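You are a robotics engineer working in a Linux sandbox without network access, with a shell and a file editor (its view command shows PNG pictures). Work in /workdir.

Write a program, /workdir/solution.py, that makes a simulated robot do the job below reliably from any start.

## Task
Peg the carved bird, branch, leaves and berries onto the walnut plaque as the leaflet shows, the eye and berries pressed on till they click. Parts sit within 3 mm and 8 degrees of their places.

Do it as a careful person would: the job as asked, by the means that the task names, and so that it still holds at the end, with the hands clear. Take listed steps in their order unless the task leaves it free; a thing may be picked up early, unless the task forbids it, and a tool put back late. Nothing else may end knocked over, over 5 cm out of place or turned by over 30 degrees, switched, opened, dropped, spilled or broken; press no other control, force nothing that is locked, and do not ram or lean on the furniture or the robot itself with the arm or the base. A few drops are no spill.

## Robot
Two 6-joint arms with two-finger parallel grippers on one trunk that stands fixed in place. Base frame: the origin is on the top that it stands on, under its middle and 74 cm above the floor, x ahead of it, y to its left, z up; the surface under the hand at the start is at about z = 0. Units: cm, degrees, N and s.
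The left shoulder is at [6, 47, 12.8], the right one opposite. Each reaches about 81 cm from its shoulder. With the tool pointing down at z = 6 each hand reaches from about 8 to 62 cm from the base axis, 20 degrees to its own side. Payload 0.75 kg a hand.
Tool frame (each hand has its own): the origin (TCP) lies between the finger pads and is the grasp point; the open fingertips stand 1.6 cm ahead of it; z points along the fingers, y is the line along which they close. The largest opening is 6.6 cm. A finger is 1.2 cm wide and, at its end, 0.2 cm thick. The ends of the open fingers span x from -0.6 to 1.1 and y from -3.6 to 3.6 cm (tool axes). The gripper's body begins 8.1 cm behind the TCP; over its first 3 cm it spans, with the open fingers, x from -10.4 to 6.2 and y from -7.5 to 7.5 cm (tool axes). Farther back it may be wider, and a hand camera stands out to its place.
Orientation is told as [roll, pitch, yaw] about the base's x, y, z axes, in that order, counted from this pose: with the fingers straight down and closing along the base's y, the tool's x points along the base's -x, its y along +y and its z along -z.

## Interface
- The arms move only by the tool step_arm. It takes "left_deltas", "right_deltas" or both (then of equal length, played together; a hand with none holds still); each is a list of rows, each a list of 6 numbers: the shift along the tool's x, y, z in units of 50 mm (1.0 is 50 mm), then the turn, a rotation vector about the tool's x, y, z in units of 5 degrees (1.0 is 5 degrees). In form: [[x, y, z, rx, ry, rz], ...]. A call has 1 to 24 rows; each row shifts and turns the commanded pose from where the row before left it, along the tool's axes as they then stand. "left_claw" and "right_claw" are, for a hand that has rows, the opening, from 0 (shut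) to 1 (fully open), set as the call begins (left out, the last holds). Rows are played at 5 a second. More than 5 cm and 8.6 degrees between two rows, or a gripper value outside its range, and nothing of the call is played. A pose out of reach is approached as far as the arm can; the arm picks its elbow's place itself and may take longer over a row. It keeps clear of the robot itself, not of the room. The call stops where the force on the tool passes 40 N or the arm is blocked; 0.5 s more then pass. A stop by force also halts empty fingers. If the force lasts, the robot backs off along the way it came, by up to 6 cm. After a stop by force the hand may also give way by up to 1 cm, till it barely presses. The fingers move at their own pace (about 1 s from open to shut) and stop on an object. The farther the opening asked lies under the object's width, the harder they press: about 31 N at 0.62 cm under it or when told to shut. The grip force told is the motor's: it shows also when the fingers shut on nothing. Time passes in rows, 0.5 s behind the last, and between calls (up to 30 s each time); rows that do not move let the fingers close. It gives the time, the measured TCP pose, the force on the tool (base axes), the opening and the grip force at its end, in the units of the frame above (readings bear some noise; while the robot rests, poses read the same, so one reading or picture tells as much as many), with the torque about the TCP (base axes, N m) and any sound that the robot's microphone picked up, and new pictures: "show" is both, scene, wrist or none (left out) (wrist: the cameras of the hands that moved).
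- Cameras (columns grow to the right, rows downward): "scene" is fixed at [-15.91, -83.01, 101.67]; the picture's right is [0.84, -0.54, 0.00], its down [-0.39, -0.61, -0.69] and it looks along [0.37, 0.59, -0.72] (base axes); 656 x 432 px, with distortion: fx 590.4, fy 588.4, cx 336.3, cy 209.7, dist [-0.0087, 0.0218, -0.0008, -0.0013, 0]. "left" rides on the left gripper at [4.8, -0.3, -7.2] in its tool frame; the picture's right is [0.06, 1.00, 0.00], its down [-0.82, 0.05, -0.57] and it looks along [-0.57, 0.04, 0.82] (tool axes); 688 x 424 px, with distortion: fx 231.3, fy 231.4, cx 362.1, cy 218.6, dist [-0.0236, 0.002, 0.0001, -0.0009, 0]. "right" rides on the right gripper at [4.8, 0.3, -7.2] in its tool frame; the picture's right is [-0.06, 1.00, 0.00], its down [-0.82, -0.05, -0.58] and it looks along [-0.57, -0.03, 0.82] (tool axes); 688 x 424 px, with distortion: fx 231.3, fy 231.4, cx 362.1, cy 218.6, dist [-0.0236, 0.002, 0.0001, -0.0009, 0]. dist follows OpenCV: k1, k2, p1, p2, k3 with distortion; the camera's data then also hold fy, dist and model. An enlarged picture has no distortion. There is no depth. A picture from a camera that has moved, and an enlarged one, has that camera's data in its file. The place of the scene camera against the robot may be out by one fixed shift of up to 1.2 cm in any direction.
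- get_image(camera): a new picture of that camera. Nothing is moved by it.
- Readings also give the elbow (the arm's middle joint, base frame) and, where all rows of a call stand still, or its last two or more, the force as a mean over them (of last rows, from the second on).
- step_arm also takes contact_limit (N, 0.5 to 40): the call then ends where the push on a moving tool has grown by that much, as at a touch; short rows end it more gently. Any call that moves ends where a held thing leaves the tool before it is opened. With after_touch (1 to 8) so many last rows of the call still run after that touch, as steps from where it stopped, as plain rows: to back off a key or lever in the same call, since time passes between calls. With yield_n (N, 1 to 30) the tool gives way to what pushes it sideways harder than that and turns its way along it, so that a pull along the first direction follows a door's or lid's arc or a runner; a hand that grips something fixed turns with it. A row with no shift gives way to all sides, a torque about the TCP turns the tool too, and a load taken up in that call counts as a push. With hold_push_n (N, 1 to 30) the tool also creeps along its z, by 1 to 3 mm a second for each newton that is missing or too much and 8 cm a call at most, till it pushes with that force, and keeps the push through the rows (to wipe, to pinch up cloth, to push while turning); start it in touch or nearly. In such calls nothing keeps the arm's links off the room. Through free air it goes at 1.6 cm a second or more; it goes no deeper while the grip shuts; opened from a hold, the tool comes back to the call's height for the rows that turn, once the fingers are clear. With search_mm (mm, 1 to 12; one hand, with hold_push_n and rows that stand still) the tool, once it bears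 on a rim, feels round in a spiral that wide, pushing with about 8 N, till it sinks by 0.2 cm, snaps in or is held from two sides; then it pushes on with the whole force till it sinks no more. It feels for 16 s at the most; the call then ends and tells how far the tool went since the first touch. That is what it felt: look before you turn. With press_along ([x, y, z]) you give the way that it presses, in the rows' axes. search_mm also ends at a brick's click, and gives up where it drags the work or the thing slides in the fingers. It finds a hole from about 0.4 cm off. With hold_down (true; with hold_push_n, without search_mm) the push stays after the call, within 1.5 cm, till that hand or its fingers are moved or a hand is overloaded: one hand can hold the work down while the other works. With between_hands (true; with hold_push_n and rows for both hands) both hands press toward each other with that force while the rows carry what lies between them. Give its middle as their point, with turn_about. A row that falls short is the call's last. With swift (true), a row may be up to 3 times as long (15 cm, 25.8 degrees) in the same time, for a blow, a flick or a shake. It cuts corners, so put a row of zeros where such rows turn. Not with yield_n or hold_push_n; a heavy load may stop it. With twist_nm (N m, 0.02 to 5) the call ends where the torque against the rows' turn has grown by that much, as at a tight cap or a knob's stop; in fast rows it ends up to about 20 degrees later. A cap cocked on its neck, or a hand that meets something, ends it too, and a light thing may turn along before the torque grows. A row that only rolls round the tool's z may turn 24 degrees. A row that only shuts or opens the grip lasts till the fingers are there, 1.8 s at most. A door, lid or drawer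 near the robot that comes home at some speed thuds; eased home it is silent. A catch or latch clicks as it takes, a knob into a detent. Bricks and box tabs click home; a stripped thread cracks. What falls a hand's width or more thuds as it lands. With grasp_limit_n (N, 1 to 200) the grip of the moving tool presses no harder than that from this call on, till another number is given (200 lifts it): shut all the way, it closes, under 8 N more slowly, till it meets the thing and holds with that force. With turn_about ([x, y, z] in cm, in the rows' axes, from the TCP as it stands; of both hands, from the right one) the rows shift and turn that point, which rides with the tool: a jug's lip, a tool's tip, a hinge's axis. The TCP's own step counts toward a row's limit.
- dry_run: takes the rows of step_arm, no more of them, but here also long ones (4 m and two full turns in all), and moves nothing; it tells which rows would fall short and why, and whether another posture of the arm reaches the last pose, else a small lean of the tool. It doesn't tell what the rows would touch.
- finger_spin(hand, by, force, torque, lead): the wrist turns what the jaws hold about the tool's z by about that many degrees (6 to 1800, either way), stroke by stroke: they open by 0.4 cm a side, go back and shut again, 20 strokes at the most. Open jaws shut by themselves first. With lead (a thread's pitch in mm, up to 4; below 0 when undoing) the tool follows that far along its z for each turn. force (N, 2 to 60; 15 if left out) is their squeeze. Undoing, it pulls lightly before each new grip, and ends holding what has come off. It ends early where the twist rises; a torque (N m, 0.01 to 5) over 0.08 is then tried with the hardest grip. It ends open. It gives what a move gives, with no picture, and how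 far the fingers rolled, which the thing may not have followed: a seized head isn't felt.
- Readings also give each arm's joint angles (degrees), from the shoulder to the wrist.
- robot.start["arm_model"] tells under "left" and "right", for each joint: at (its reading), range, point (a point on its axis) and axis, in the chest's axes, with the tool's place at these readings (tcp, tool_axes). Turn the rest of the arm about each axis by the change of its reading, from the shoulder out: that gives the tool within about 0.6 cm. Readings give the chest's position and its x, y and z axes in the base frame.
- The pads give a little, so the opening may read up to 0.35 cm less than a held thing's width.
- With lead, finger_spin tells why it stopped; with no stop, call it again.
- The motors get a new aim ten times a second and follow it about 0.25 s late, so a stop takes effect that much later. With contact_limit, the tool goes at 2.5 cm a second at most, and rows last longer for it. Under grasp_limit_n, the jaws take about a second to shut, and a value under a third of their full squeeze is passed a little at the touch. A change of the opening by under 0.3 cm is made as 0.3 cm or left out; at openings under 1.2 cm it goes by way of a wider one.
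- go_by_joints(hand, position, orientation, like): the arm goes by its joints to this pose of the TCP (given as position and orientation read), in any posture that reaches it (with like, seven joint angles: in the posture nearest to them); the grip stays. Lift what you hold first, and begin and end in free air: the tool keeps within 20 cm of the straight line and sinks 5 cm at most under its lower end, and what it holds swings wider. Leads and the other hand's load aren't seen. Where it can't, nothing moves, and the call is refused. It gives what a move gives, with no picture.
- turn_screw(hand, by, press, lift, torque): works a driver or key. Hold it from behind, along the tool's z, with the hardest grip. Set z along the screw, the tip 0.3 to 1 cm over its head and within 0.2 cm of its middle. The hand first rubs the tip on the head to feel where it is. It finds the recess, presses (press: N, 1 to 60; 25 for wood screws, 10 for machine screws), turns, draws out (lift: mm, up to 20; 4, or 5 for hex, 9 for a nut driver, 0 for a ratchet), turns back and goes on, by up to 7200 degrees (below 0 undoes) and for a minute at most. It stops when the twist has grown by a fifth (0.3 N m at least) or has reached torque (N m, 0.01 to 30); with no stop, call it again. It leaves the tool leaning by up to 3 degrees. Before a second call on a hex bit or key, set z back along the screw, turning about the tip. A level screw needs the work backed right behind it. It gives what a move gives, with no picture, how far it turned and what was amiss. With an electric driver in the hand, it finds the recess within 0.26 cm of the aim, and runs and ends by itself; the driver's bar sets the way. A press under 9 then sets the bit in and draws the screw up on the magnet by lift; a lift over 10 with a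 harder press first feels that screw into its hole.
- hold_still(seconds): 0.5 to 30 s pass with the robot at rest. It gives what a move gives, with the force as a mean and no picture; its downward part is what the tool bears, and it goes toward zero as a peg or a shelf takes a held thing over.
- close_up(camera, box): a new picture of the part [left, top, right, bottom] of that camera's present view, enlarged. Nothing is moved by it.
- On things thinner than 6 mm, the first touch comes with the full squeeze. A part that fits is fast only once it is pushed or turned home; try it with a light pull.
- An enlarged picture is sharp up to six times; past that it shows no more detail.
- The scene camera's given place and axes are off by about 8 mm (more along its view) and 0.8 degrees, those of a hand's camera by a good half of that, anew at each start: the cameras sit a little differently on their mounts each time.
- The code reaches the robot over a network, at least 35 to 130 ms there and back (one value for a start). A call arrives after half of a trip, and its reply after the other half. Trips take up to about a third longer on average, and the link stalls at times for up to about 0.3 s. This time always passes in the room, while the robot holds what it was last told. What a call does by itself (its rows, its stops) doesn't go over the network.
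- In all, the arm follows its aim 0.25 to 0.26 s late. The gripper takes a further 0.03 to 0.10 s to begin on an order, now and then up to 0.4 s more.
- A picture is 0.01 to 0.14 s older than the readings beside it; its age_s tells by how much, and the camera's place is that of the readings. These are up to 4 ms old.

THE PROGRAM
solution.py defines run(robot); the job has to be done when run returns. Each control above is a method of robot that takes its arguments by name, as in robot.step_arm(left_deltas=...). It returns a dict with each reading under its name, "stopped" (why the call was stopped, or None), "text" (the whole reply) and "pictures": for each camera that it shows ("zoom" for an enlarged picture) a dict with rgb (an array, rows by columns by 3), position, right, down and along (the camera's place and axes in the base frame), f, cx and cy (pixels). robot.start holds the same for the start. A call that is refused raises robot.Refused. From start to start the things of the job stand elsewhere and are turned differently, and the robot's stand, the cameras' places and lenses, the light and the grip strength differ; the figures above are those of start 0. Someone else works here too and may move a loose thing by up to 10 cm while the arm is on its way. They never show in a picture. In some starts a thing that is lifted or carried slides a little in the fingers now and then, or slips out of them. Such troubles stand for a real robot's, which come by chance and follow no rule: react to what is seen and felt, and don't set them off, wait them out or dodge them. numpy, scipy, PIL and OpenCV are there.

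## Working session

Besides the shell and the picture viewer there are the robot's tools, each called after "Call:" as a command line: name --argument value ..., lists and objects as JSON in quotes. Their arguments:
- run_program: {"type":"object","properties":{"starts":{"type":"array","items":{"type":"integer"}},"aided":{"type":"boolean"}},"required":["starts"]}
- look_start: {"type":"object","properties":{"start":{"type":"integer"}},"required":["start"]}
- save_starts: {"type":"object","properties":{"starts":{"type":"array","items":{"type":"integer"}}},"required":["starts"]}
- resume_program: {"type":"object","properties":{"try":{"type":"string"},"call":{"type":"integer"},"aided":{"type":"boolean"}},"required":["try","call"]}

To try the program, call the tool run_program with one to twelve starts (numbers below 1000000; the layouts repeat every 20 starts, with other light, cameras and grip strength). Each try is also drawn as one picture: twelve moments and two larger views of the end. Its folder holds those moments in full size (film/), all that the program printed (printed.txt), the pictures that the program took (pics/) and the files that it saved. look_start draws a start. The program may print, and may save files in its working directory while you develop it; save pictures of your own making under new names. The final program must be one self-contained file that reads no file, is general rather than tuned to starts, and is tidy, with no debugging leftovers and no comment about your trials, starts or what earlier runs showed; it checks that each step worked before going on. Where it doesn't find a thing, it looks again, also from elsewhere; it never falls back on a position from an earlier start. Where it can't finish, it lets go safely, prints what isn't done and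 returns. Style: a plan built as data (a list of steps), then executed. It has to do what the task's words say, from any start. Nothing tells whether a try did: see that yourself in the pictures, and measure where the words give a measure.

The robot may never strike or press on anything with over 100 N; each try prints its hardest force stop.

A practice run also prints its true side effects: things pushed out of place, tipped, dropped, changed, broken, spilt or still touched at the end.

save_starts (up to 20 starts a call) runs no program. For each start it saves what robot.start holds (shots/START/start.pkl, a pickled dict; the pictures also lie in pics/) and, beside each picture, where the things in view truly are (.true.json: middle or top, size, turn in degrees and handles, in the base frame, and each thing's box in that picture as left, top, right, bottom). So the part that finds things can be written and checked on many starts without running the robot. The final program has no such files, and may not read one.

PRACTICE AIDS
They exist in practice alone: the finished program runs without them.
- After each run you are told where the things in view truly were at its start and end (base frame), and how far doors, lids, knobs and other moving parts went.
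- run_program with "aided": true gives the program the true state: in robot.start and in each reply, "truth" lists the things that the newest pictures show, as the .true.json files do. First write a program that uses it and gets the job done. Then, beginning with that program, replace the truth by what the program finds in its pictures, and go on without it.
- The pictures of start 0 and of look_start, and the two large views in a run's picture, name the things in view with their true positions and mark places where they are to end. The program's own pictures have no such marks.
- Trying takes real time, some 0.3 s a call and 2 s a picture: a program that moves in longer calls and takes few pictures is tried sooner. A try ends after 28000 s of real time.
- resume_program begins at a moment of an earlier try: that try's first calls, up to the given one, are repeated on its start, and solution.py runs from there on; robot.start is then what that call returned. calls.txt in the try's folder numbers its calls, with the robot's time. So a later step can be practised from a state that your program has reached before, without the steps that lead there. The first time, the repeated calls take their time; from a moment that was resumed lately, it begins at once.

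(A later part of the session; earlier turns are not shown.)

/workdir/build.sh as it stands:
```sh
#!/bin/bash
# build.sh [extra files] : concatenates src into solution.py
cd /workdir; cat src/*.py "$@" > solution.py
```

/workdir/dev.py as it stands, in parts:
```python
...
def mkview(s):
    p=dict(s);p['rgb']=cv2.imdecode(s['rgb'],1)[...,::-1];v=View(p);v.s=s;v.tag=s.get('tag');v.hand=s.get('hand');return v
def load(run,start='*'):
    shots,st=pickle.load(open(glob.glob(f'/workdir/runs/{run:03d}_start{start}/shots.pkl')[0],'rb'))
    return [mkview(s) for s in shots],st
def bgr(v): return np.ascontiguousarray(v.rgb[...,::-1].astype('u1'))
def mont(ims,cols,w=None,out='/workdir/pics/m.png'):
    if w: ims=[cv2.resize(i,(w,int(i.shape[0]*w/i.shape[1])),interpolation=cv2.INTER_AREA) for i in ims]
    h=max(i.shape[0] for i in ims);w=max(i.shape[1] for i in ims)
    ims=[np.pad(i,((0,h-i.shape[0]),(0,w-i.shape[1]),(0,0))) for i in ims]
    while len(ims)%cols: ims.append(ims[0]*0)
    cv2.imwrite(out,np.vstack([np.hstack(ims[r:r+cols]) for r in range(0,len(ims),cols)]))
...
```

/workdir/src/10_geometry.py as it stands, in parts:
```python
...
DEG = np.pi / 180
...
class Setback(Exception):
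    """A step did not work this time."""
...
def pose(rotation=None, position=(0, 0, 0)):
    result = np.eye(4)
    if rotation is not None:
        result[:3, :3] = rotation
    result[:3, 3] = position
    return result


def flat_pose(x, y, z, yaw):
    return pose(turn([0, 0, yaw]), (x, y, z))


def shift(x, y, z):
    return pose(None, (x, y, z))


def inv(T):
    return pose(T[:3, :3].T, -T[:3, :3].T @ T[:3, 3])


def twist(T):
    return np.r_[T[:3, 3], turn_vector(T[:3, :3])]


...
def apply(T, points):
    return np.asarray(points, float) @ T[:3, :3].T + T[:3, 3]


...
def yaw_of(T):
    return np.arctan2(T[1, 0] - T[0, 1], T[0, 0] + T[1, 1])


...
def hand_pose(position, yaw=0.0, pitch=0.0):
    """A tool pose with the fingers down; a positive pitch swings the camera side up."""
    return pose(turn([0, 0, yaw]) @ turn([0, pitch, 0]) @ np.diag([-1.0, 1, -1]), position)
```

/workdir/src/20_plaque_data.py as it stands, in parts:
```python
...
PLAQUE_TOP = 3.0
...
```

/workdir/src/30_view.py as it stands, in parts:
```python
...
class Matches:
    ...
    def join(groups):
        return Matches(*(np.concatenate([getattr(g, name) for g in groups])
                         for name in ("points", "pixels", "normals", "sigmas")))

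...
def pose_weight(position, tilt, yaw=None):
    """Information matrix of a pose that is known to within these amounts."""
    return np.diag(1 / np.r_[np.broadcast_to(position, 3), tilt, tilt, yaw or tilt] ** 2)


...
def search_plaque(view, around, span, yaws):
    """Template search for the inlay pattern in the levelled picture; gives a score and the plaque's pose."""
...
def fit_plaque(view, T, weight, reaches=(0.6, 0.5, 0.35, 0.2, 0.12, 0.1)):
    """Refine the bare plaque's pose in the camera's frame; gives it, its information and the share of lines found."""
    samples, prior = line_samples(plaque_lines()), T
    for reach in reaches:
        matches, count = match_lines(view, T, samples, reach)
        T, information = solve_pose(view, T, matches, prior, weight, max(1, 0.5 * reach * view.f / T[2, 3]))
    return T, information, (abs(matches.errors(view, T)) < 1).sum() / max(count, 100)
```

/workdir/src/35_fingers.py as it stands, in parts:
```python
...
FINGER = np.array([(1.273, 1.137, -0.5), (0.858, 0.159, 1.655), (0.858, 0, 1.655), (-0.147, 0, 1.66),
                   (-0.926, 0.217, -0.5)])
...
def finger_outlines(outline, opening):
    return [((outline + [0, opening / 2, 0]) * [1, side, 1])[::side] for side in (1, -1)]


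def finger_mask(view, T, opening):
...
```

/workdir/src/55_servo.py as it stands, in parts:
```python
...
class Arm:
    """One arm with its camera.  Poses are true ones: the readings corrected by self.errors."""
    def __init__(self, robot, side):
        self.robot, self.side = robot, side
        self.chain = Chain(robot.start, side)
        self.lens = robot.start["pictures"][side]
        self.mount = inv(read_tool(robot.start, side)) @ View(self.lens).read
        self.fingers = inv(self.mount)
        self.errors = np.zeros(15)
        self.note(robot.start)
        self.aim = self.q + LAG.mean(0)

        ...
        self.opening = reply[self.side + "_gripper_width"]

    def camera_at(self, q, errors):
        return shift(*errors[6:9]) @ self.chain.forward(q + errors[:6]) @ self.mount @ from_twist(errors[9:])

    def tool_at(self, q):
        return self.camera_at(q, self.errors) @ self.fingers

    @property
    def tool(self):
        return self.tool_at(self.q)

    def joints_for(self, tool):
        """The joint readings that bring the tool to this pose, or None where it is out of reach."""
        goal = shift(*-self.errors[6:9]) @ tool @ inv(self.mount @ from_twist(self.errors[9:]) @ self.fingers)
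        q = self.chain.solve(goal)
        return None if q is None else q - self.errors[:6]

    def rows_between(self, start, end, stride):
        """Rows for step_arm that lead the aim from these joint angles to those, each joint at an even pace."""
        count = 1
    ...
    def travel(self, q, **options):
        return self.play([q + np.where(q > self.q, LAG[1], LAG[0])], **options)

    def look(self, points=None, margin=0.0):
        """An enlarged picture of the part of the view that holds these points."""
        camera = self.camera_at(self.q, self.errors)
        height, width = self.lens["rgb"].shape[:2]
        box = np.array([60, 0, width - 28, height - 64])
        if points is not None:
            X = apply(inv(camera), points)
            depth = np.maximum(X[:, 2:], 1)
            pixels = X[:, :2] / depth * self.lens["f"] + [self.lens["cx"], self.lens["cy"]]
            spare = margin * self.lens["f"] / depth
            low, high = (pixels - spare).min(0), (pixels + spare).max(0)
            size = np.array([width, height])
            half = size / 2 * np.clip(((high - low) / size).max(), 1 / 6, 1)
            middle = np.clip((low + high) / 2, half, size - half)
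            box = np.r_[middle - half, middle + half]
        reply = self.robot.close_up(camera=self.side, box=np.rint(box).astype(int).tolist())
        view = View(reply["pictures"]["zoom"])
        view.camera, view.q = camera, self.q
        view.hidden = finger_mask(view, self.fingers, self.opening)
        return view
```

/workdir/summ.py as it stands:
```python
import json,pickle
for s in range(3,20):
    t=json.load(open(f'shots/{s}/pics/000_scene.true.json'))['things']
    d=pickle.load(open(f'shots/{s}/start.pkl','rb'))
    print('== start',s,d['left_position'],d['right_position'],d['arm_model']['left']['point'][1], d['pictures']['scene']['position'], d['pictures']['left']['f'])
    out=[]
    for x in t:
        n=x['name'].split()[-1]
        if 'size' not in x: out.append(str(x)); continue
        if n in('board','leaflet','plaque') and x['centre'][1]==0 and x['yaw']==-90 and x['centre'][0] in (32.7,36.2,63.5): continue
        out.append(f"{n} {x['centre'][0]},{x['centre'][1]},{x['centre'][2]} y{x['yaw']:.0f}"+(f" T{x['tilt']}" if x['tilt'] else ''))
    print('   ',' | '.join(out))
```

```bash
cd /workdir && cat > src/60_calibration.py <<'E'


# ------------------------------------------------------------------------------------ calibration

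# Spread of an arm's errors: six joint offsets, the shift of its foot, the twist of its camera's mount.
ERROR_SPREAD = np.r_[np.radians([0.5, 0.2, 0.2, 2, 2, 3]), 0.5, 0.2, 0.1, 0.3, 0.35, 0.6, np.radians([0.25] * 3)]
# Hand poses for looking at the plaque: shift from its middle, yaw and pitch, for the left hand.
PLAQUE_LOOKS = [(0, 3, 12, 0, 0), (0, 4, 9, -90, 0), (0, 4, 9, -170, 0), (-4, 8, 9, -60, -30), (-3, 10, 7, -70, 25),
                (-2, 6, 9, 70, 15), (-3, 3, 9, -10, -25)]


def adjust(arms, plaque, sightings):
    """Fit the arms' errors and the plaque's place to the sightings; gives the plaque's pose."""
    def residuals(x):
        place = flat_pose(x[0], x[1], PLAQUE_TOP, x[2])
        errors = dict(zip(arms, x[3:].reshape(-1, 15) * ERROR_SPREAD))
        return np.concatenate([x[3:]] + [
            whiten @ twist(inv(arm.camera_at(q, errors[arm]) @ seen) @ place) for arm, q, seen, whiten in sightings])

    start = np.concatenate([[*plaque[:2, 3], yaw_of(plaque)]] + [arm.errors / ERROR_SPREAD for arm in arms])
    x = least_squares(residuals, start, loss="soft_l1", f_scale=3, max_nfev=15).x
    for arm, errors in zip(arms, x[3:].reshape(-1, 15)):
        arm.errors = errors * ERROR_SPREAD
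    return flat_pose(x[0], x[1], PLAQUE_TOP, x[2])


def sight_plaque(arm, around, span, yaws):
    """The plaque's pose in the camera's frame and its information, or None."""
    view = arm.look()
    _, rough = search_plaque(view, around, span, yaws)
    seen, information, share = fit_plaque(view, inv(view.camera) @ rough, pose_weight(2, 6 * DEG))
    return (seen, information) if share > 0.5 else None


def calibrate(arms):
    """Find the plaque, and learn from views of it how far each arm's readings are off."""
    for arm in arms:
        arm.fit_fingers()
        arm.park()
    plaque, sightings = None, []
    for arm in arms:
        for x, y, z, yaw, pitch in PLAQUE_LOOKS:
            middle = np.array([32, 0, PLAQUE_TOP]) if plaque is None else plaque[:3, 3]
            arm.go(hand_pose(middle + [x, y * arm.sign, z], yaw * arm.sign * DEG, pitch * DEG))
            if plaque is None:
                sighting = sight_plaque(arm, middle[:2], 26, np.radians(np.arange(0, 360, 3)))
            else:
                sighting = sight_plaque(arm, middle[:2], 18, yaw_of(plaque) + np.radians(np.arange(-12, 13, 2)))
            if sighting:
                seen, information = sighting
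                spread = np.linalg.inv(information) + np.linalg.inv(pose_weight(0.03, 0.1 * DEG))
                sightings.append((arm, arm.q, seen, np.linalg.inv(np.linalg.cholesky(spread))))
                plaque = adjust(arms, arm.camera @ seen if plaque is None else plaque, sightings)
        arm.park()
        if sum(sighting[0] is arm for sighting in sightings) < 4:
            raise Setback("the plaque was not seen")
    for arm,q,seen,w in sightings: print(arm.side,np.round(twist(inv(arm.camera_at(q,arm.errors)@seen)@plaque)/np.repeat([1,DEG],3),2))  #DEV
    print(np.round(plaque[:2,3],2),yaw_of(plaque)/DEG,[np.round(a.errors/ERROR_SPREAD,1) for a in arms])  #DEV
    return plaque
E
python3 - <<'E'
s=open('/workdir/src/55_servo.py').read()
s=s.replace('''    def look(self''','''    def go(self, tool, **options):
        return self.travel(self.joints_for(tool), **options)

    def park(self):
        self.go(hand_pose([26, 32 * self.sign, 22]))

    def fit_fingers(self):
        """Find out where the fingers stand before the camera."""
        tips = np.concatenate(finger_outlines(FINGER, self.opening))
        fingers, share = fit_fingers(self.look(apply(self.tool, tips), 0.8), self.fingers, self.opening)
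        print('fingers',share,np.round(twist(inv(self.fingers)@fingers),3))  #DEV
        if share > 0.5:
            self.fingers = fingers

    def look(self''')
s=s.replace('''    def joints_for''','''    @property
    def camera(self):
        return self.camera_at(self.q, self.errors)

    def joints_for''')
s=s.replace("self.robot, self.side = robot, side","self.robot, self.side, self.sign = robot, side, 1 if side == \"left\" else -1")
s=s.replace("        return view\n","        keep(self,view,reply)  #DEV\n        return view\n")
open('/workdir/src/55_servo.py','w').write(s)
E
cat > devtools.py <<'E'
import pickle
SHOTS=[];TAG=['']
def keep(arm,view,reply):
    p=dict(reply['pictures']['zoom']);p['rgb']=cv2.imencode('.png',p['rgb'][...,::-1])[1]
    p.update(tag=TAG[0],hand=arm.side,camera=view.camera,fingers=arm.fingers,opening=arm.opening,truth=reply.get('truth'),q=arm.q,extra=dict(EXTRA))
    SHOTS.append(p)
EXTRA={}
def dump(robot,**k): pickle.dump((SHOTS,dict({k:v for k,v in robot.start.items() if k!='pictures'},**k)),open('shots.pkl','wb'))
E
python3 - <<'E'
s=open('/workdir/dev.py').read()
s=s.replace("v.hand=s.get('hand');return v","v.hand=s.get('hand')\n    if 'camera' in s: v.camera=s['camera'];v.hidden=finger_mask(v,s['fingers'],s['opening'])\n    return v")
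open('/workdir/dev.py','w').write(s)
E
cat > e3.py <<'E'
def eye_pose(a,target,dist,yaw,pitch,high):
    """tool pose such that target appears above the fingertips in the picture"""
    T=hand_pose([0,0,0],yaw,pitch);T[:3,3]=target-T[:3,:3]@np.array([high,0,dist]);return T
def orbit(a,target,half,tag,pitches=(-30,0,25),n=6,dist=5):
    TAG[0]=tag
    for i,pitch in enumerate(pitches):
        rad=np.arctan2(target[1]-47*a.sign,target[0]-6)
        ys=np.linspace(-160,160,n)[::(1 if i%2 else -1)]+(i-1)*10
        for y in ys:
            T=eye_pose(a,target,dist+(2 if pitch<-20 else 0),rad+y*DEG,pitch*DEG,0)
            if a.joints_for(T) is None: continue
            a.go(T);a.look([target],half)
    a.go(shift(0,0,10)@a.tool) if a.joints_for(shift(0,0,10)@a.tool) is not None else None
def run(robot):
    arms=L,R=[Arm(robot,s) for s in('left','right')]
    TAG[0]='cal';P=calibrate(arms)
    tr={}
    for s in SHOTS:
        for t in s['truth']: tr[(t['name'],tuple(t['centre']))]=t
    for t in robot.start['truth']: tr[(t['name'],tuple(t['centre']))]=t
    def pick(name,f): 
        c=[t for t in tr.values() if t['name']==name and f(t)];return np.array(c[0]['centre']) if c else None
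    for a,name,f,half,tag,n in[(L,'carved branch',lambda t:t['centre'][1]>10,6.5,'branch',5),(R,'carved leaf',lambda t:t['tilt']==0 and 22<t['centre'][0]<40 and t['centre'][1]>-28,3,'leaf',5),
        (R,'carved leaf',lambda t:t['tilt']>150,3,'leafunder',4),(R,'wooden berry',lambda t:t['tilt']==0 and t['centre'][0]<43,1.3,'berry',3),(R,'wooden berry',lambda t:t['tilt']>60,1.3,'berryside',5)]:
        c=pick(name,f)
        if c is not None:
            print(tag,c);a.go(hand_pose(c*[.85,1,0]+[0,0,15]));orbit(a,c,half,tag,n=n);a.park()
    if 'leafunder' in [s['tag'] for s in SHOTS]:
      for a,p,tag in[(L,(-8.3,0),'pegleaf'),(L,(-5,-6.8),'pegberry'),(L,(-2.5,-3),'peground')]:
        a.go(hand_pose([28,10,15]));orbit(a,apply(P,[*p,.5]),1.2,tag,pitches=(-35,25),n=3,dist=3.5)
    dump(robot,plaque=P)
E
./build.sh devtools.py e3.py
```

```text
(no output)
```

Call:
run_program --starts '[2,7]' --aided true

```text
start 2: the program ran to its end; ended at 304 s after 168 calls; force stops 0; side effects: none; picture: runs/011_start2/film.png
truly, at the start (base frame, cm): carved branch middle [49.3, 17.9, 2.0], turned 76.0 degrees; carved bird body middle [14.8, 5.6, 1.2], turned 94.0 degrees; carved tail middle [25.9, 29.4, 2.0], turned -44.0 degrees; carved wing middle [51.1, 28.4, 1.9], turned 67.0 degrees; carved leaf middle [15.8, -16.6, 0.8], turned 129.0 degrees; carved leaf middle [25.1, -22.9, 2.0], turned 105.0 degrees; carved leaf middle [16.5, -6.0, 0.8], turned -72.0 degrees; carved leaf middle [26.7, -30.3, 2.0], turned -85.0 degrees; carved leaf middle [49.2, -6.8, 2.0], turned 8.0 degrees; eye bead middle [39.6, 15.7, 1.7], turned -104.0 degrees; wooden berry middle [50.7, -17.2, 2.0], turned -101.0 degrees; wooden berry middle [41.6, -29.5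, 2.0], turned -164.0 degrees; wooden berry middle [48.0, -31.2, 2.0], turned -54.0 degrees; walnut plaque middle [32.7, 0.0, 2.6], turned -90.0 degrees; bird plaque project board middle [36.2, 0.0, 1.0], turned -90.0 degrees; leaflet middle [63.5, 0.0, 13.3], turned -90.0 degrees
truly, at the end (base frame, cm): carved branch middle [49.3, 17.2, 2.0], turned 77.0 degrees; carved bird body middle [14.8, 5.6, 1.2], turned 94.0 degrees; carved tail middle [25.8, 28.5, 2.0], turned -44.0 degrees; carved wing middle [51.0, 27.8, 1.9], turned 68.0 degrees; carved leaf middle [15.8, -16.6, 0.8], turned 129.0 degrees; carved leaf middle [25.3, -23.8, 2.0], turned 105.0 degrees; carved leaf middle [16.5, -6.0, 0.8], turned -72.0 degrees; carved leaf middle [27.0, -31.2, 2.0], turned -85.0 degrees; carved leaf middle [49.3, -7.5, 2.0], turned 9.0 degrees; eye bead middle [39.6, 14.9, 1.7], turned -104.0 degrees; wooden berry middle [50.9, -17.9, 2.0], turned -101.0 degrees; wooden berry middle [41.9, -30.2, 2.0], turned -163.0 degrees; wooden berry middle [48.3, -31.9, 2.0], turned -53.0 degrees; walnut plaque middle [32.8, -0.8, 2.6], turned -88.0 degrees; bird plaque project board middle [36.3, -0.8, 1.0], turned -90.0 degrees; leaflet middle [63.8, -6.1, 13.3], turned -89.0 degrees
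fingers 0.8611111111111112 [ 0.46 -0.34 -0.96  0.   -0.    0.  ]
fingers 1.0 [ 0.374  0.127 -0.143 -0.003  0.     0.005]
left [ 0.02 -0.02  0.01  0.07  0.01 -0.05]
left [ 0.02 -0.03  0.    0.11 -0.08  0.06]
left [ 0.01 -0.01  0.03  0.05  0.21 -0.01]
left [-0.01  0.    0.01  0.02 -0.06  0.02]
left [-0.01  0.02 -0.05  0.13  0.13  0.02]
left [ 0.    0.02  0.06 -0.02 -0.13  0.02]
left [-0.03  0.02 -0.08  0.09  0.1  -0.06]
right [ 0.04  0.04  0.01 -0.18 -0.08 -0.1 ]
right [ 0.01  0.05 -0.02 -0.09  0.23  0.01]
right [ 0.    0.07  0.01 -0.15  0.15 -0.04]
right [-0.03 -0.1   0.   -0.13  0.1   0.15]
right [-0.01 -0.03 -0.03 -0.27  0.03  0.01]
right [ 0.01 -0.04 -0.03 -0.33  0.2   0.09]
right [-0.03 -0.    0.07 -0.1  -0.06 -0.04]
[32.89 -0.18] -90.59681807890429 [array([ 0.8,  0.7,  0.8, -0. , -1.6, -0.8, -0.8,  0.5, -0.5,  0.9, -0.3,
        1.7,  0.8,  1. ,  0.7]), array([-0.4, -0.8, -0.9,  0.1,  0.6,  0.7,  0.8, -0.5,  0.4, -0.4,  0.6,
        0.5, -1.6,  0.4,  0.4])]
branch [49.3 17.9  2. ]
leaf [ 25.1 -22.9   2. ]
leafunder [16.5 -6.   0.8]
berry [ 41.6 -29.5   2. ]

start 7: the program ran to its end; ended at 165 s after 92 calls; force stops 0; side effects: none; picture: runs/011_start7/film.png
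truly, at the start (base frame, cm): carved branch middle [48.1, 3.6, 2.0], turned -120.0 degrees; carved bird body middle [15.7, 3.5, 1.7], turned -149.0 degrees; carved tail middle [25.8, 33.6, 2.0], turned 4.0 degrees; carved wing middle [37.6, 25.7, 1.9], turned 8.0 degrees; carved leaf middle [15.0, -28.8, 0.8], turned 132.0 degrees; carved leaf middle [23.0, -29.7, 2.0], turned -121.0 degrees; carved leaf middle [28.8, -22.1, 2.0], turned -27.0 degrees; carved leaf middle [20.9, -17.1, 2.0], turned 132.0 degrees; carved leaf middle [37.7, -20.5, 2.0], turned -85.0 degrees; eye bead middle [50.7, 17.3, 1.7], turned -13.0 degrees; wooden berry middle [48.1, -15.7, 2.0], turned 151.0 degrees; wooden berry middle [56.6, -27.2, 0.8], turned -68.0 degrees; wooden berry middle [50.3, -34.9, 2.0], turned -172.0 degrees; walnut plaque middle [32.7, 0.0, 2.6], turned -90.0 degrees; bird plaque project board middle [36.2, 0.0, 1.0], turned -90.0 degrees; leaflet middle [63.5, 0.0, 13.3], turned -90.0 degrees
truly, at the end (base frame, cm): carved branch middle [45.1, -0.2, 2.0], turned -91.0 degrees; carved bird body middle [15.0, 3.8, 1.7], turned -149.0 degrees; carved tail middle [25.7, 33.8, 2.0], turned 3.0 degrees; carved wing middle [37.3, 25.7, 1.9], turned 6.0 degrees; carved leaf middle [15.0, -28.8, 0.8], turned 132.0 degrees; carved leaf middle [21.7, -29.4, 2.0], turned -122.0 degrees; carved leaf middle [27.6, -21.9, 2.0], turned -28.0 degrees; carved leaf middle [19.8, -16.7, 2.0], turned 131.0 degrees; carved leaf middle [36.6, -20.5, 2.0], turned -86.0 degrees; eye bead middle [49.8, 16.7, 1.7], turned -15.0 degrees; wooden berry middle [47.1, -15.9, 2.0], turned 149.0 degrees; wooden berry middle [56.6, -27.2, 0.8], turned -68.0 degrees; wooden berry middle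 [48.9, -35.1, 2.0], turned -173.0 degrees; duster middle [28.5, -44.2, 1.9], its own corners [[37.2, -44.5, 0.1], [25.9, -50.6, 0.1], [28.7, -39.4, 0.1], [34.9, -42.8, 3.6]], 17% lying open; leaflet middle [54.0, -7.8, 15.4], turned -41.0 degrees; walnut plaque middle [31.9, 0.1, 2.6], turned -91.0 degrees
fingers 0.9444444444444444 [ 0.594 -0.389  0.517  0.001  0.    -0.001]
fingers 0.8333333333333334 [ 0.281 -0.478 -0.593  0.003 -0.    -0.004]
left [ 0.    0.02  0.04  0.04 -0.03 -0.05]
left [-0.01 -0.    0.01  0.09 -0.08  0.02]
left [ 0.01  0.01 -0.   -0.11  0.09  0.01]
left [ 0.   -0.02 -0.    0.05 -0.1  -0.  ]
left [-0.01  0.01 -0.05 -0.05  0.04  0.03]
left [-0.   -0.01  0.   -0.24 -0.12 -0.08]
left [ 0.01 -0.    0.    0.06  0.03  0.01]
right [ 0.03  0.02 -0.   -0.16 -0.05 -0.12]
right [ 0.02  0.03  0.01 -0.18  0.06  0.01]
right [-0.02  0.05  0.02 -0.04  0.12 -0.03]
right [-0.02 -0.08  0.   -0.07  0.08  0.12]
right [ 0.   -0.03 -0.02 -0.22  0.05  0.04]
right [ 0.02 -0.03 -0.04 -0.28  0.14  0.02]
right [-0.05  0.02  0.04 -0.09  0.02  0.03]
[32.05 -0.06] -90.12622373820456 [array([ 0.7, -0. ,  0.1, -0.1,  0.6,  0.2,  0. ,  0.8, -0.2,  1.3,  2.2,
       -0.2, -1.3, -0.5, -0.4]), array([ 0.8, -0.8, -0.2, -0.2,  0.6,  1. , -0. , -0.8,  0.7,  1.4, -0.1,
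        0.9,  1.5,  2.3,  1.4])]
leaf [ 28.8 -22.1   2. ]
berryside [ 56.6 -27.2   0.8]
```

View /workdir/runs/011_start7/film.png

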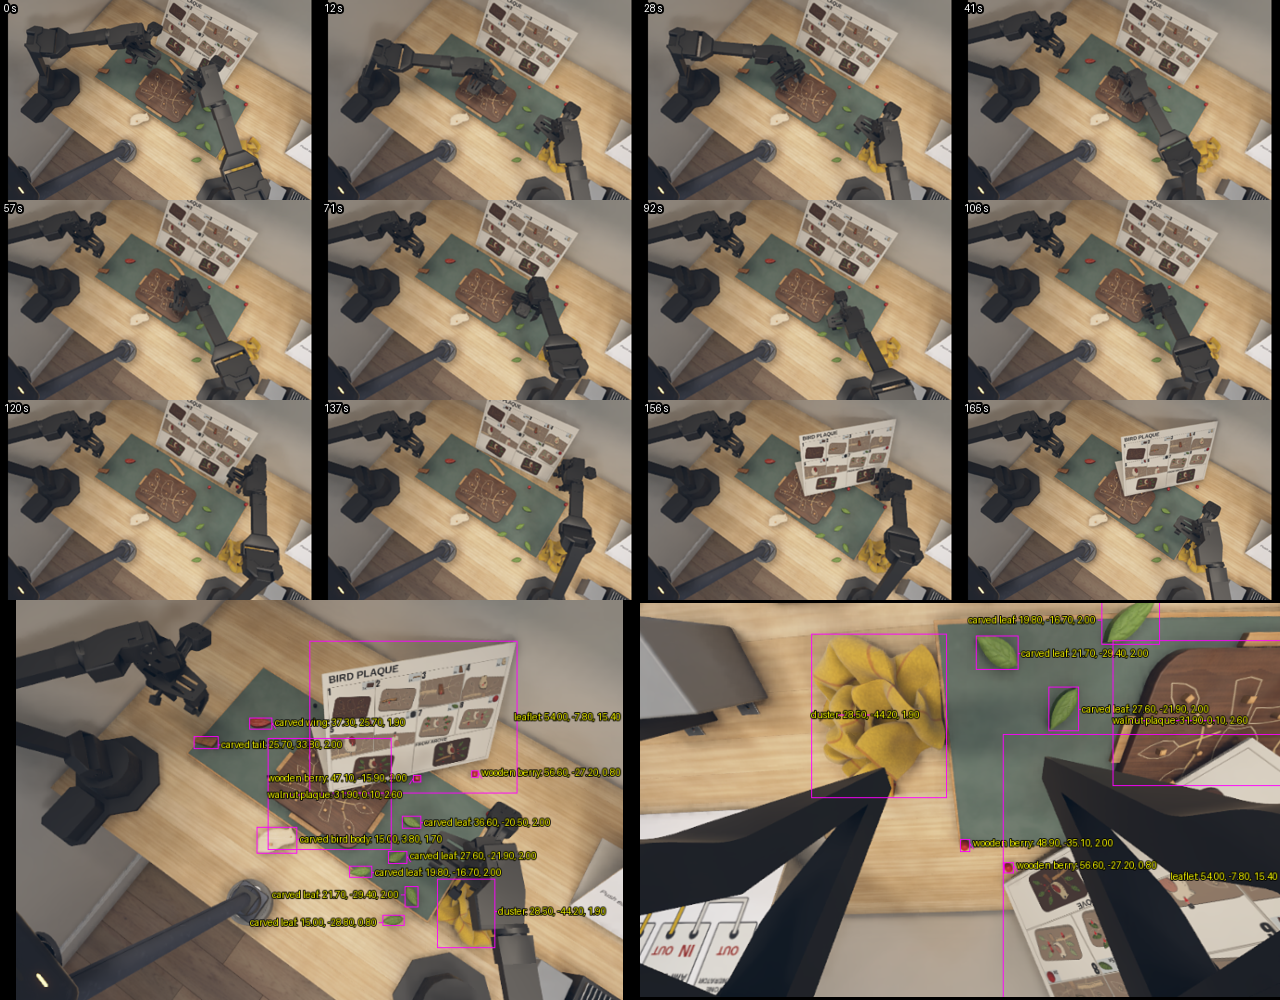

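```bash
cd /workdir && cat > t.py <<'E'
from dev import *
for s in (2,7):
    vs,st=load(11,s);last={}
    for i,v in enumerate(vs):
        T=v.camera@v.s['fingers']
        for t in v.s['truth']:
            if t['name'] in('leaflet','walnut plaque','bird plaque project board','carved branch'):
                k=(t['centre'],t['yaw'])
                if last.get(t['name'],k)!=k: print(s,i,v.tag,v.hand,t['name'],last[t['name']],'->',k,'tool',T[:3,3],T[:3,0],T[:3,2])
                last[t['name']]=k
E
python3 t.py; head -c 600 runs/011_start7/calls.txt
```

```text
2 53 berry right leaflet ([63.5, 0.0, 13.3], -90.0) -> ([63.8, -6.1, 13.3], -89.0) tool [ 48.761 -16.825   8.156] [ 0.188 -0.981  0.043] [-0.346 -0.108 -0.932]
2 64 pegleaf left walnut plaque ([32.7, 0.0, 2.6], -90.0) -> ([32.8, -0.1, 2.6], -90.0) tool [32.463  9.626  6.408] [ 0.236 -0.878  0.416] [ 0.101 -0.404 -0.909]
2 71 peground left carved branch ([49.3, 17.9, 2.0], 76.0) -> ([49.3, 17.2, 2.0], 77.0) tool [29.73   4.017  6.218] [ 0.13  -0.9    0.415] [ 0.058 -0.411 -0.91 ]
2 71 peground left walnut plaque ([32.8, -0.1, 2.6], -90.0) -> ([32.8, -0.8, 2.6], -88.0) tool [29.73   4.017  6.218] [ 0.13  -0.9    0.415] [ 0.058 -0.411 -0.91 ]
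2 71 peground left bird plaque project board ([36.2, 0.0, 1.0], -90.0) -> ([36.3, -0.8, 1.0], -90.0) tool [29.73   4.017  6.218] [ 0.13  -0.9    0.415] [ 0.058 -0.411 -0.91 ]
7 32 berryside right leaflet ([63.5, 0.0, 13.3], -90.0) -> ([64.7, 0.9, 13.3], -88.0) tool [ 55.096 -23.489   6.702] [-0.326  0.806 -0.495] [ 0.176 -0.463 -0.869]
7 33 berryside right leaflet ([64.7, 0.9, 13.3], -88.0) -> ([63.6, -0.1, 13.3], -85.0) tool [ 56.259 -27.111   4.81 ] [ 0.752  0.659 -0.014] [-0.022  0.004 -1.   ]
7 36 berryside right leaflet ([63.6, -0.1, 13.3], -85.0) -> ([54.5, 3.5, 16.1], -90.0) tool [ 56.429 -27.267   4.923] [ 0.187 -0.982 -0.006] [-0.02   0.002 -1.   ]
7 37 berryside right leaflet ([54.5, 3.5, 16.1], -90.0) -> ([62.9, 3.5, 13.3], -90.0) tool [ 56.752 -27.069   6.13 ] [1.    0.026 0.005] [ 0.005  0.    -1.   ]
7 39 berryside right leaflet ([62.9, 3.5, 13.3], -90.0) -> ([63.5, 3.9, 13.3], -89.0) tool [ 55.796 -24.982   5.177] [ 0.325 -0.846  0.423] [ 0.152 -0.395 -0.906]
7 40 berryside right carved branch ([48.1, 3.6, 2.0], -120.0) -> ([45.1, -0.2, 2.0], -91.0) tool [ 54.994 -28.692   4.678] [0.574 0.706 0.415] [ 0.244  0.336 -0.909]
7 40 berryside right leaflet ([63.5, 3.9, 13.3], -89.0) -> ([54.0, -7.8, 15.4], -41.0) tool [ 54.994 -28.692   4.678] [0.574 0.706 0.415] [ 0.244  0.336 -0.909]
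7 40 berryside right bird plaque project board ([36.2, 0.0, 1.0], -90.0) -> ([35.5, 0.1, 1.0], -91.0) tool [ 54.994 -28.692   4.678] [0.574 0.706 0.415] [ 0.244  0.336 -0.909]
1 0.1 s close_up
2 2.1 s step_arm
3 2.2 s close_up
4 4.3 s step_arm
5 6.9 s step_arm
6 7.0 s close_up
7 12.1 s step_arm
8 12.2 s close_up
9 15.5 s step_arm
10 15.6 s close_up
11 19.7 s step_arm
12 19.8 s close_up
13 22.5 s step_arm
14 22.6 s close_up
15 27.6 s step_arm
16 27.7 s close_up
17 31.2 s step_arm
18 31.3 s close_up
19 34.5 s step_arm
20 37.1 s step_arm
21 37.2 s close_up
22 40.9 s step_arm
23 41.0 s close_up
24 44.4 s step_arm
25 44.5 s close_up
26 48.8 s step_arm
27 48.9 s close_up
28 51.9 s step_arm
29 52.0 s close_up
30 57.2 s step_arm
31 57.3 s close_up
32 60.9 s step_arm
33 61.0
```

```bash
cd /workdir && cat > t.py <<'E'
from dev import *
import json
print({tuple(t['centre']) for s in range(20) for f in glob.glob(f'shots/{s}/pics/*.true.json') for t in (lambda j:j if isinstance(j,list) else j['things'])(json.load(open(f))) if t['name'] in('leaflet',)})
vs,st=load(11,2);v7,_=load(11,7)
sel=[v for v in vs if v.tag.startswith('peg')]
print(len(sel),[(v.tag,round(v.f)) for v in sel])
ims=[bgr(v)[:,134:554] for v in sel[:2]+sel[6:8]+sel[12:14]]+[bgr(v)[:,134:554] for v in [v for v in vs if v.tag=='leafunder'][4:10:2]]+[bgr(v)[:,134:554] for v in [v for v in v7 if v.tag=='berryside'][:6]]
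mont(ims,5,320)
E
python3 t.py
```

```text
{(63.6, 1.7, 13.3), (63.9, -0.1, 13.3), (63.7, 1.4, 13.3), (63.9, -1.4, 13.3), (63.8, 1.6, 13.3), (64.0, -0.2, 13.3), (64.1, 0.9, 13.3), (63.6, -5.8, 13.3), (64.1, -2.2, 13.3), (63.5, 0.0, 13.3)}
11 [('pegleaf', 1377), ('pegleaf', 1378), ('pegleaf', 1362), ('pegleaf', 1378), ('pegberry', 1361), ('pegberry', 1383), ('pegberry', 1364), ('pegberry', 1378), ('peground', 1361), ('peground', 1362), ('peground', 1378)]
```

View /workdir/pics/m.png

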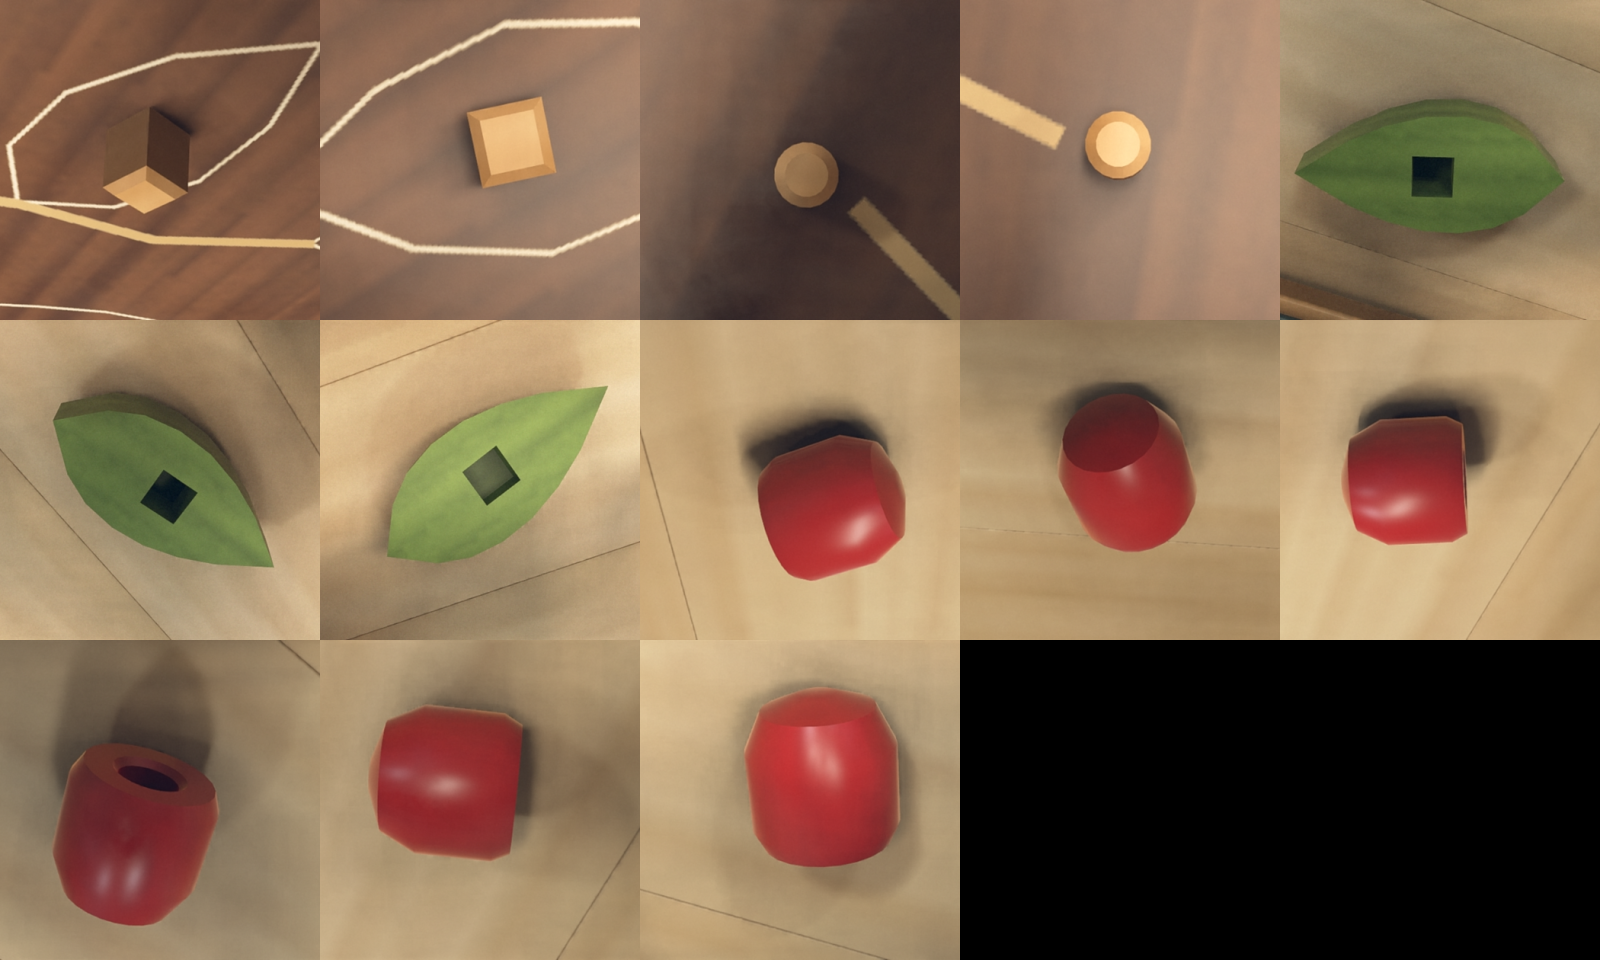

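```bash
cd /workdir && cat > t.py <<'E'
from dev import *
vs,st=load(11,2);v6,_=load(6,6)
g=lambda V,t:[v for v in V if v.tag==t]
for t in('body','tail','wing','bead'): print(t,[(round(v.f),round(np.degrees(np.arccos(-v.read[2,2])))) for v in g(v6,t)])
print(len(g(vs,'branch')),len(g(vs,'leaf')),len(g(vs,'berry')))
ims=[]
for V,t,ix in((v6,'body',(0,3,6)),(v6,'tail',(0,3,6)),(v6,'wing',(0,3,6)),(v6,'bead',(0,3,6)),(vs,'branch',(0,3,5)),(vs,'leaf',(1,6,11))):
    ims+=[bgr(g(V,t)[i]) for i in ix]
mont(ims,3,520)
E
python3 t.py
```

```text
body [(538, 35), (551, 36), (538, 35), (529, 35), (541, 35), (545, 70), (541, 70), (545, 70)]
tail [(695, 35), (712, 35), (706, 35), (695, 35), (706, 35), (711, 70), (710, 70), (711, 70)]
wing [(690, 35), (711, 35), (706, 35), (666, 35), (705, 35), (727, 70), (711, 70), (710, 70)]
bead [(1339, 35), (1339, 35), (1340, 35), (1341, 35), (1339, 35), (1339, 70), (1339, 70), (1338, 70)]
12 14 8
```

View /workdir/pics/m.png

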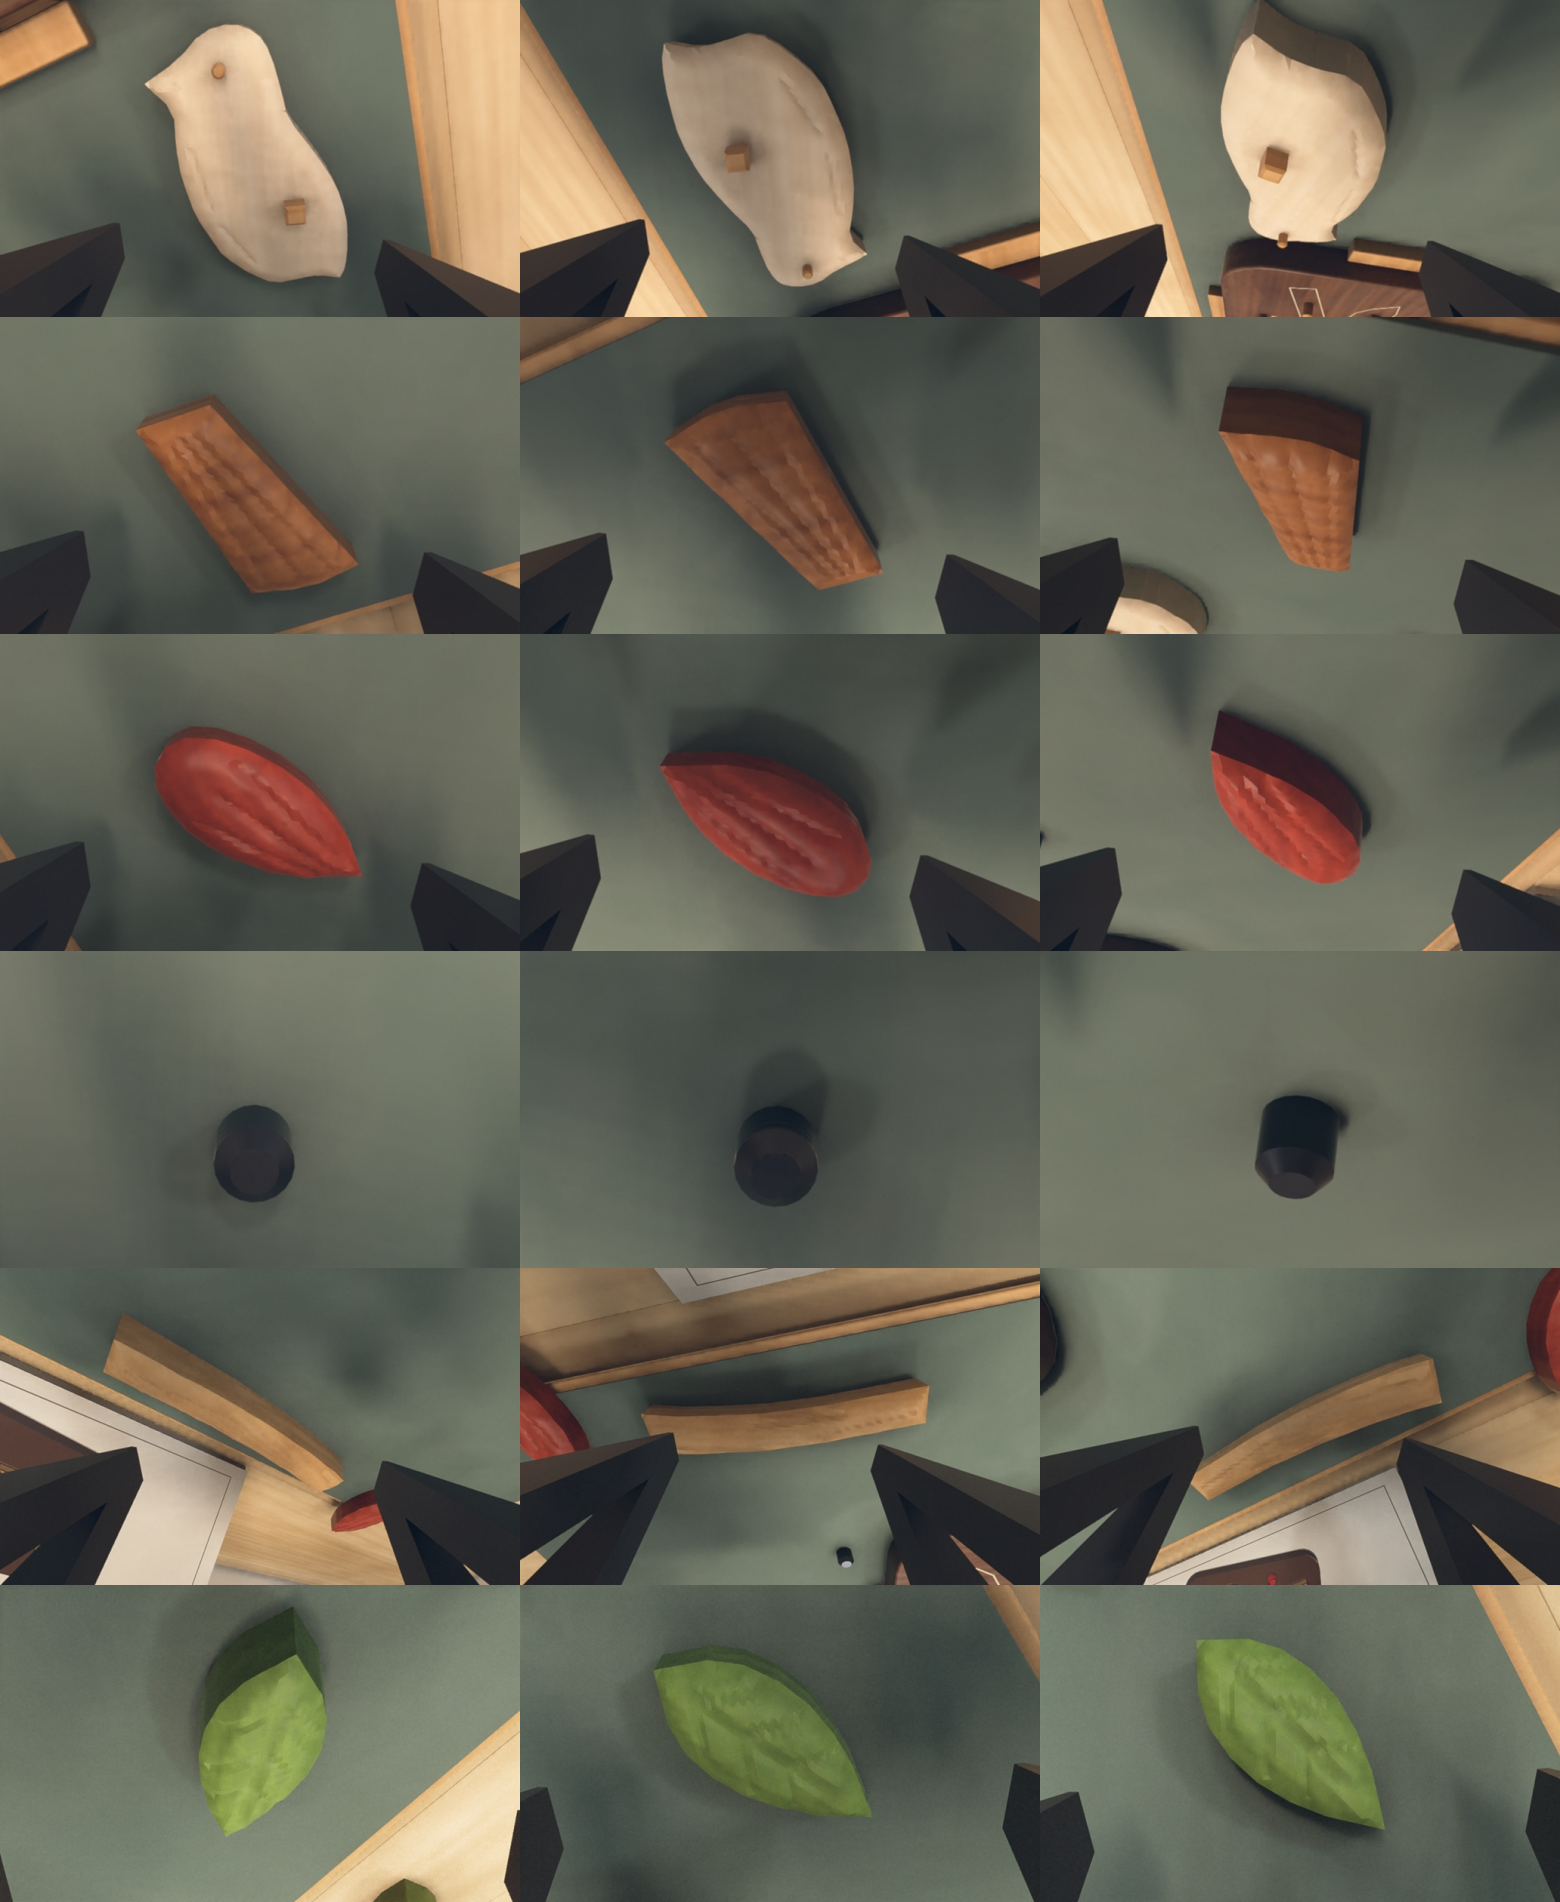

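```bash
cd /workdir && cat > e4.py <<'E'
exec(open('e3.py').read().split('def run')[0]) if 0 else None
E
python3 - <<'E'
s=open('/workdir/e3.py').read().split('def run')[0]
s+='''
def run(robot):
    arms=L,R=[Arm(robot,s) for s in('left','right')]
    TAG[0]='cal';P=calibrate(arms)
    TAG[0]='hand'
    R.go(hand_pose([28,-22,16],90*DEG,-50*DEG))
    for yaw in(0,-90,-179,-135):
        L.go(hand_pose([28,18,12],yaw*DEG));EXTRA['other']=L.tool;R.look([apply(L.tool,[0,0,-8])],17)
    EXTRA.clear();L.park();R.park()
    tr={}
    for s in SHOTS:
        for t in s['truth']: tr[t['name']]=t
    for t in robot.start['truth']: tr[t['name']]=t
    for name,half,tag,n in[('carved bird body',5.5,'body',6),('carved tail',3.2,'tail',5),('carved wing',3.2,'wing',5),('eye bead',1,'eye',3)]:
        c=np.array(tr[name]['centre']);print(tag,c)
        L.go(hand_pose(c*[.9,1,0]+[0,0,15]));orbit(L,c,half,tag,n=n,dist=7);L.park()
    dump(robot,plaque=P)
'''
open('/workdir/e4.py','w').write(s)
E
./build.sh devtools.py e4.py; python3 summ.py 2>/dev/null | head -0; python3 - <<'E'
import json,glob
for s in range(20):
    d={}
    for f in glob.glob(f'/workdir/shots/{s}/pics/*.true.json'):
        j=json.load(open(f));j=j if isinstance(j,list) else j['things']
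        for t in j:
            if t['name'] in('carved bird body','carved tail','carved wing','eye bead','carved branch','leaflet'): d[t['name'].split()[-1]]=(*t['centre'][:2],t.get('tilt'))
    print(s,' '.join(f'{k}{d[k]}' for k in sorted(d)))
E
```

```text
0 bead(38.9, 16.5, 0) body(23.5, 23.5, 0) branch(47.2, 1.6, 0) leaflet(63.5, 0.0, 0) tail(31.7, 39.2, 180) wing(44.0, 24.9, 0)
1 bead(40.6, 18.3, 0) body(18.9, 21.7, 13) branch(49.1, 5.8, 0) leaflet(63.5, 0.0, 0) tail(29.1, 37.1, 33) wing(36.6, 33.0, 0)
2 bead(39.6, 15.7, 0) body(14.8, 5.6, 0) branch(49.3, 17.9, 0) leaflet(63.5, 0.0, 0) tail(25.9, 29.4, 0) wing(51.1, 28.4, 0)
3 bead(51.1, 13.7, 0) body(16.0, 19.7, 8) branch(47.3, -1.5, 0) tail(20.7, 31.5, 0) wing(47.9, 26.5, 0)
4 bead(42.0, 17.4, 0) body(16.1, 16.6, 0) branch(47.4, 1.0, 0) tail(20.7, 29.3, 0) wing(48.2, 25.0, 0)
5 bead(43.3, 15.8, 0) body(18.7, 19.3, 18) branch(49.1, -0.3, 0) leaflet(63.5, 0.0, 0) tail(28.1, 27.1, 0) wing(41.4, 32.1, 0)
6 bead(37.5, 21.3, 0) body(26.3, 19.8, 0) branch(47.5, 3.2, 0) leaflet(63.5, 0.0, 0) tail(31.4, 31.2, 0) wing(45.3, 25.6, 0)
7 bead(50.7, 17.3, 0) body(15.7, 3.5, 10) branch(48.1, 3.6, 0) leaflet(63.5, 0.0, 0) tail(25.8, 33.6, 0) wing(37.6, 25.7, 0)
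8 bead(44.8, 19.6, 0) body(22.2, 22.8, 0) branch(48.9, -3.4, 0) leaflet(63.6, -5.8, 0) tail(30.1, 37.0, 18) wing(42.1, 35.3, 0)
9 bead(37.4, 16.7, 0) body(27.3, 21.3, 0) branch(47.4, 1.1, 0) leaflet(64.1, 0.9, 0) tail(17.7, 31.6, 180) wing(49.4, 22.3, 0)
10 bead(48.5, -7.2, 0) body(30.2, 21.3, 0) branch(47.8, 1.9, 0) leaflet(64.1, -2.2, 0) tail(20.5, 26.2, 0) wing(46.0, 29.8, 0)
11 bead(50.6, 1.3, 0) body(15.6, 8.2, 0) branch(47.6, 18.6, 0) leaflet(63.6, 1.7, 0) tail(23.7, 29.3, 0) wing(47.6, 29.9, 0)
12 bead(38.1, 19.0, 0) body(28.0, 21.4, 0) branch(49.1, -19.2, 0) leaflet(63.9, -0.1, 0) tail(30.7, 31.8, 0) wing(47.7, 35.1, 0)
13 bead(46.5, 21.6, 0) body(15.7, 7.2, 0) branch(34.6, -20.3, 0) tail(21.1, 30.5, 0) wing(44.0, 25.9, 0)
14 bead(46.8, 20.3, 0) body(16.1, 6.6, 0) branch(48.0, 4.9, 0) tail(25.2, 32.7, 0) wing(43.3, 28.3, 0)
15 bead(44.8, 16.8, 0) body(30.2, 21.3, 0) branch(47.4, 1.0, 0) leaflet(63.5, 0.0, 0) tail(26.4, 37.0, 23) wing(43.1, 26.6, 0)
16 bead(45.7, 17.3, 0) body(15.9, 14.0, 7) branch(47.4, 1.0, 0) leaflet(63.9, -1.4, 0) tail(24.9, 29.8, 0) wing(43.4, 34.1, 0)
17 bead(49.8, -9.6, 0) body(25.3, 22.5, 0) branch(49.9, 0.3, 0) leaflet(63.7, 1.4, 0) tail(29.1, 35.3, 0) wing(44.7, 26.2, 0)
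18 bead(50.0, 16.7, 0) body(24.6, 18.7, 0) branch(47.4, 2.5, 0) leaflet(63.8, 1.6, 0) tail(24.9, 37.5, 19) wing(41.5, 25.7, 0)
19 bead(44.7, 12.9, 0) body(26.4, 19.2, 0) branch(49.2, 0.1, 0) leaflet(64.0, -0.2, 0) tail(19.2, 33.1, 23) wing(42.3, 30.0, 0)
```

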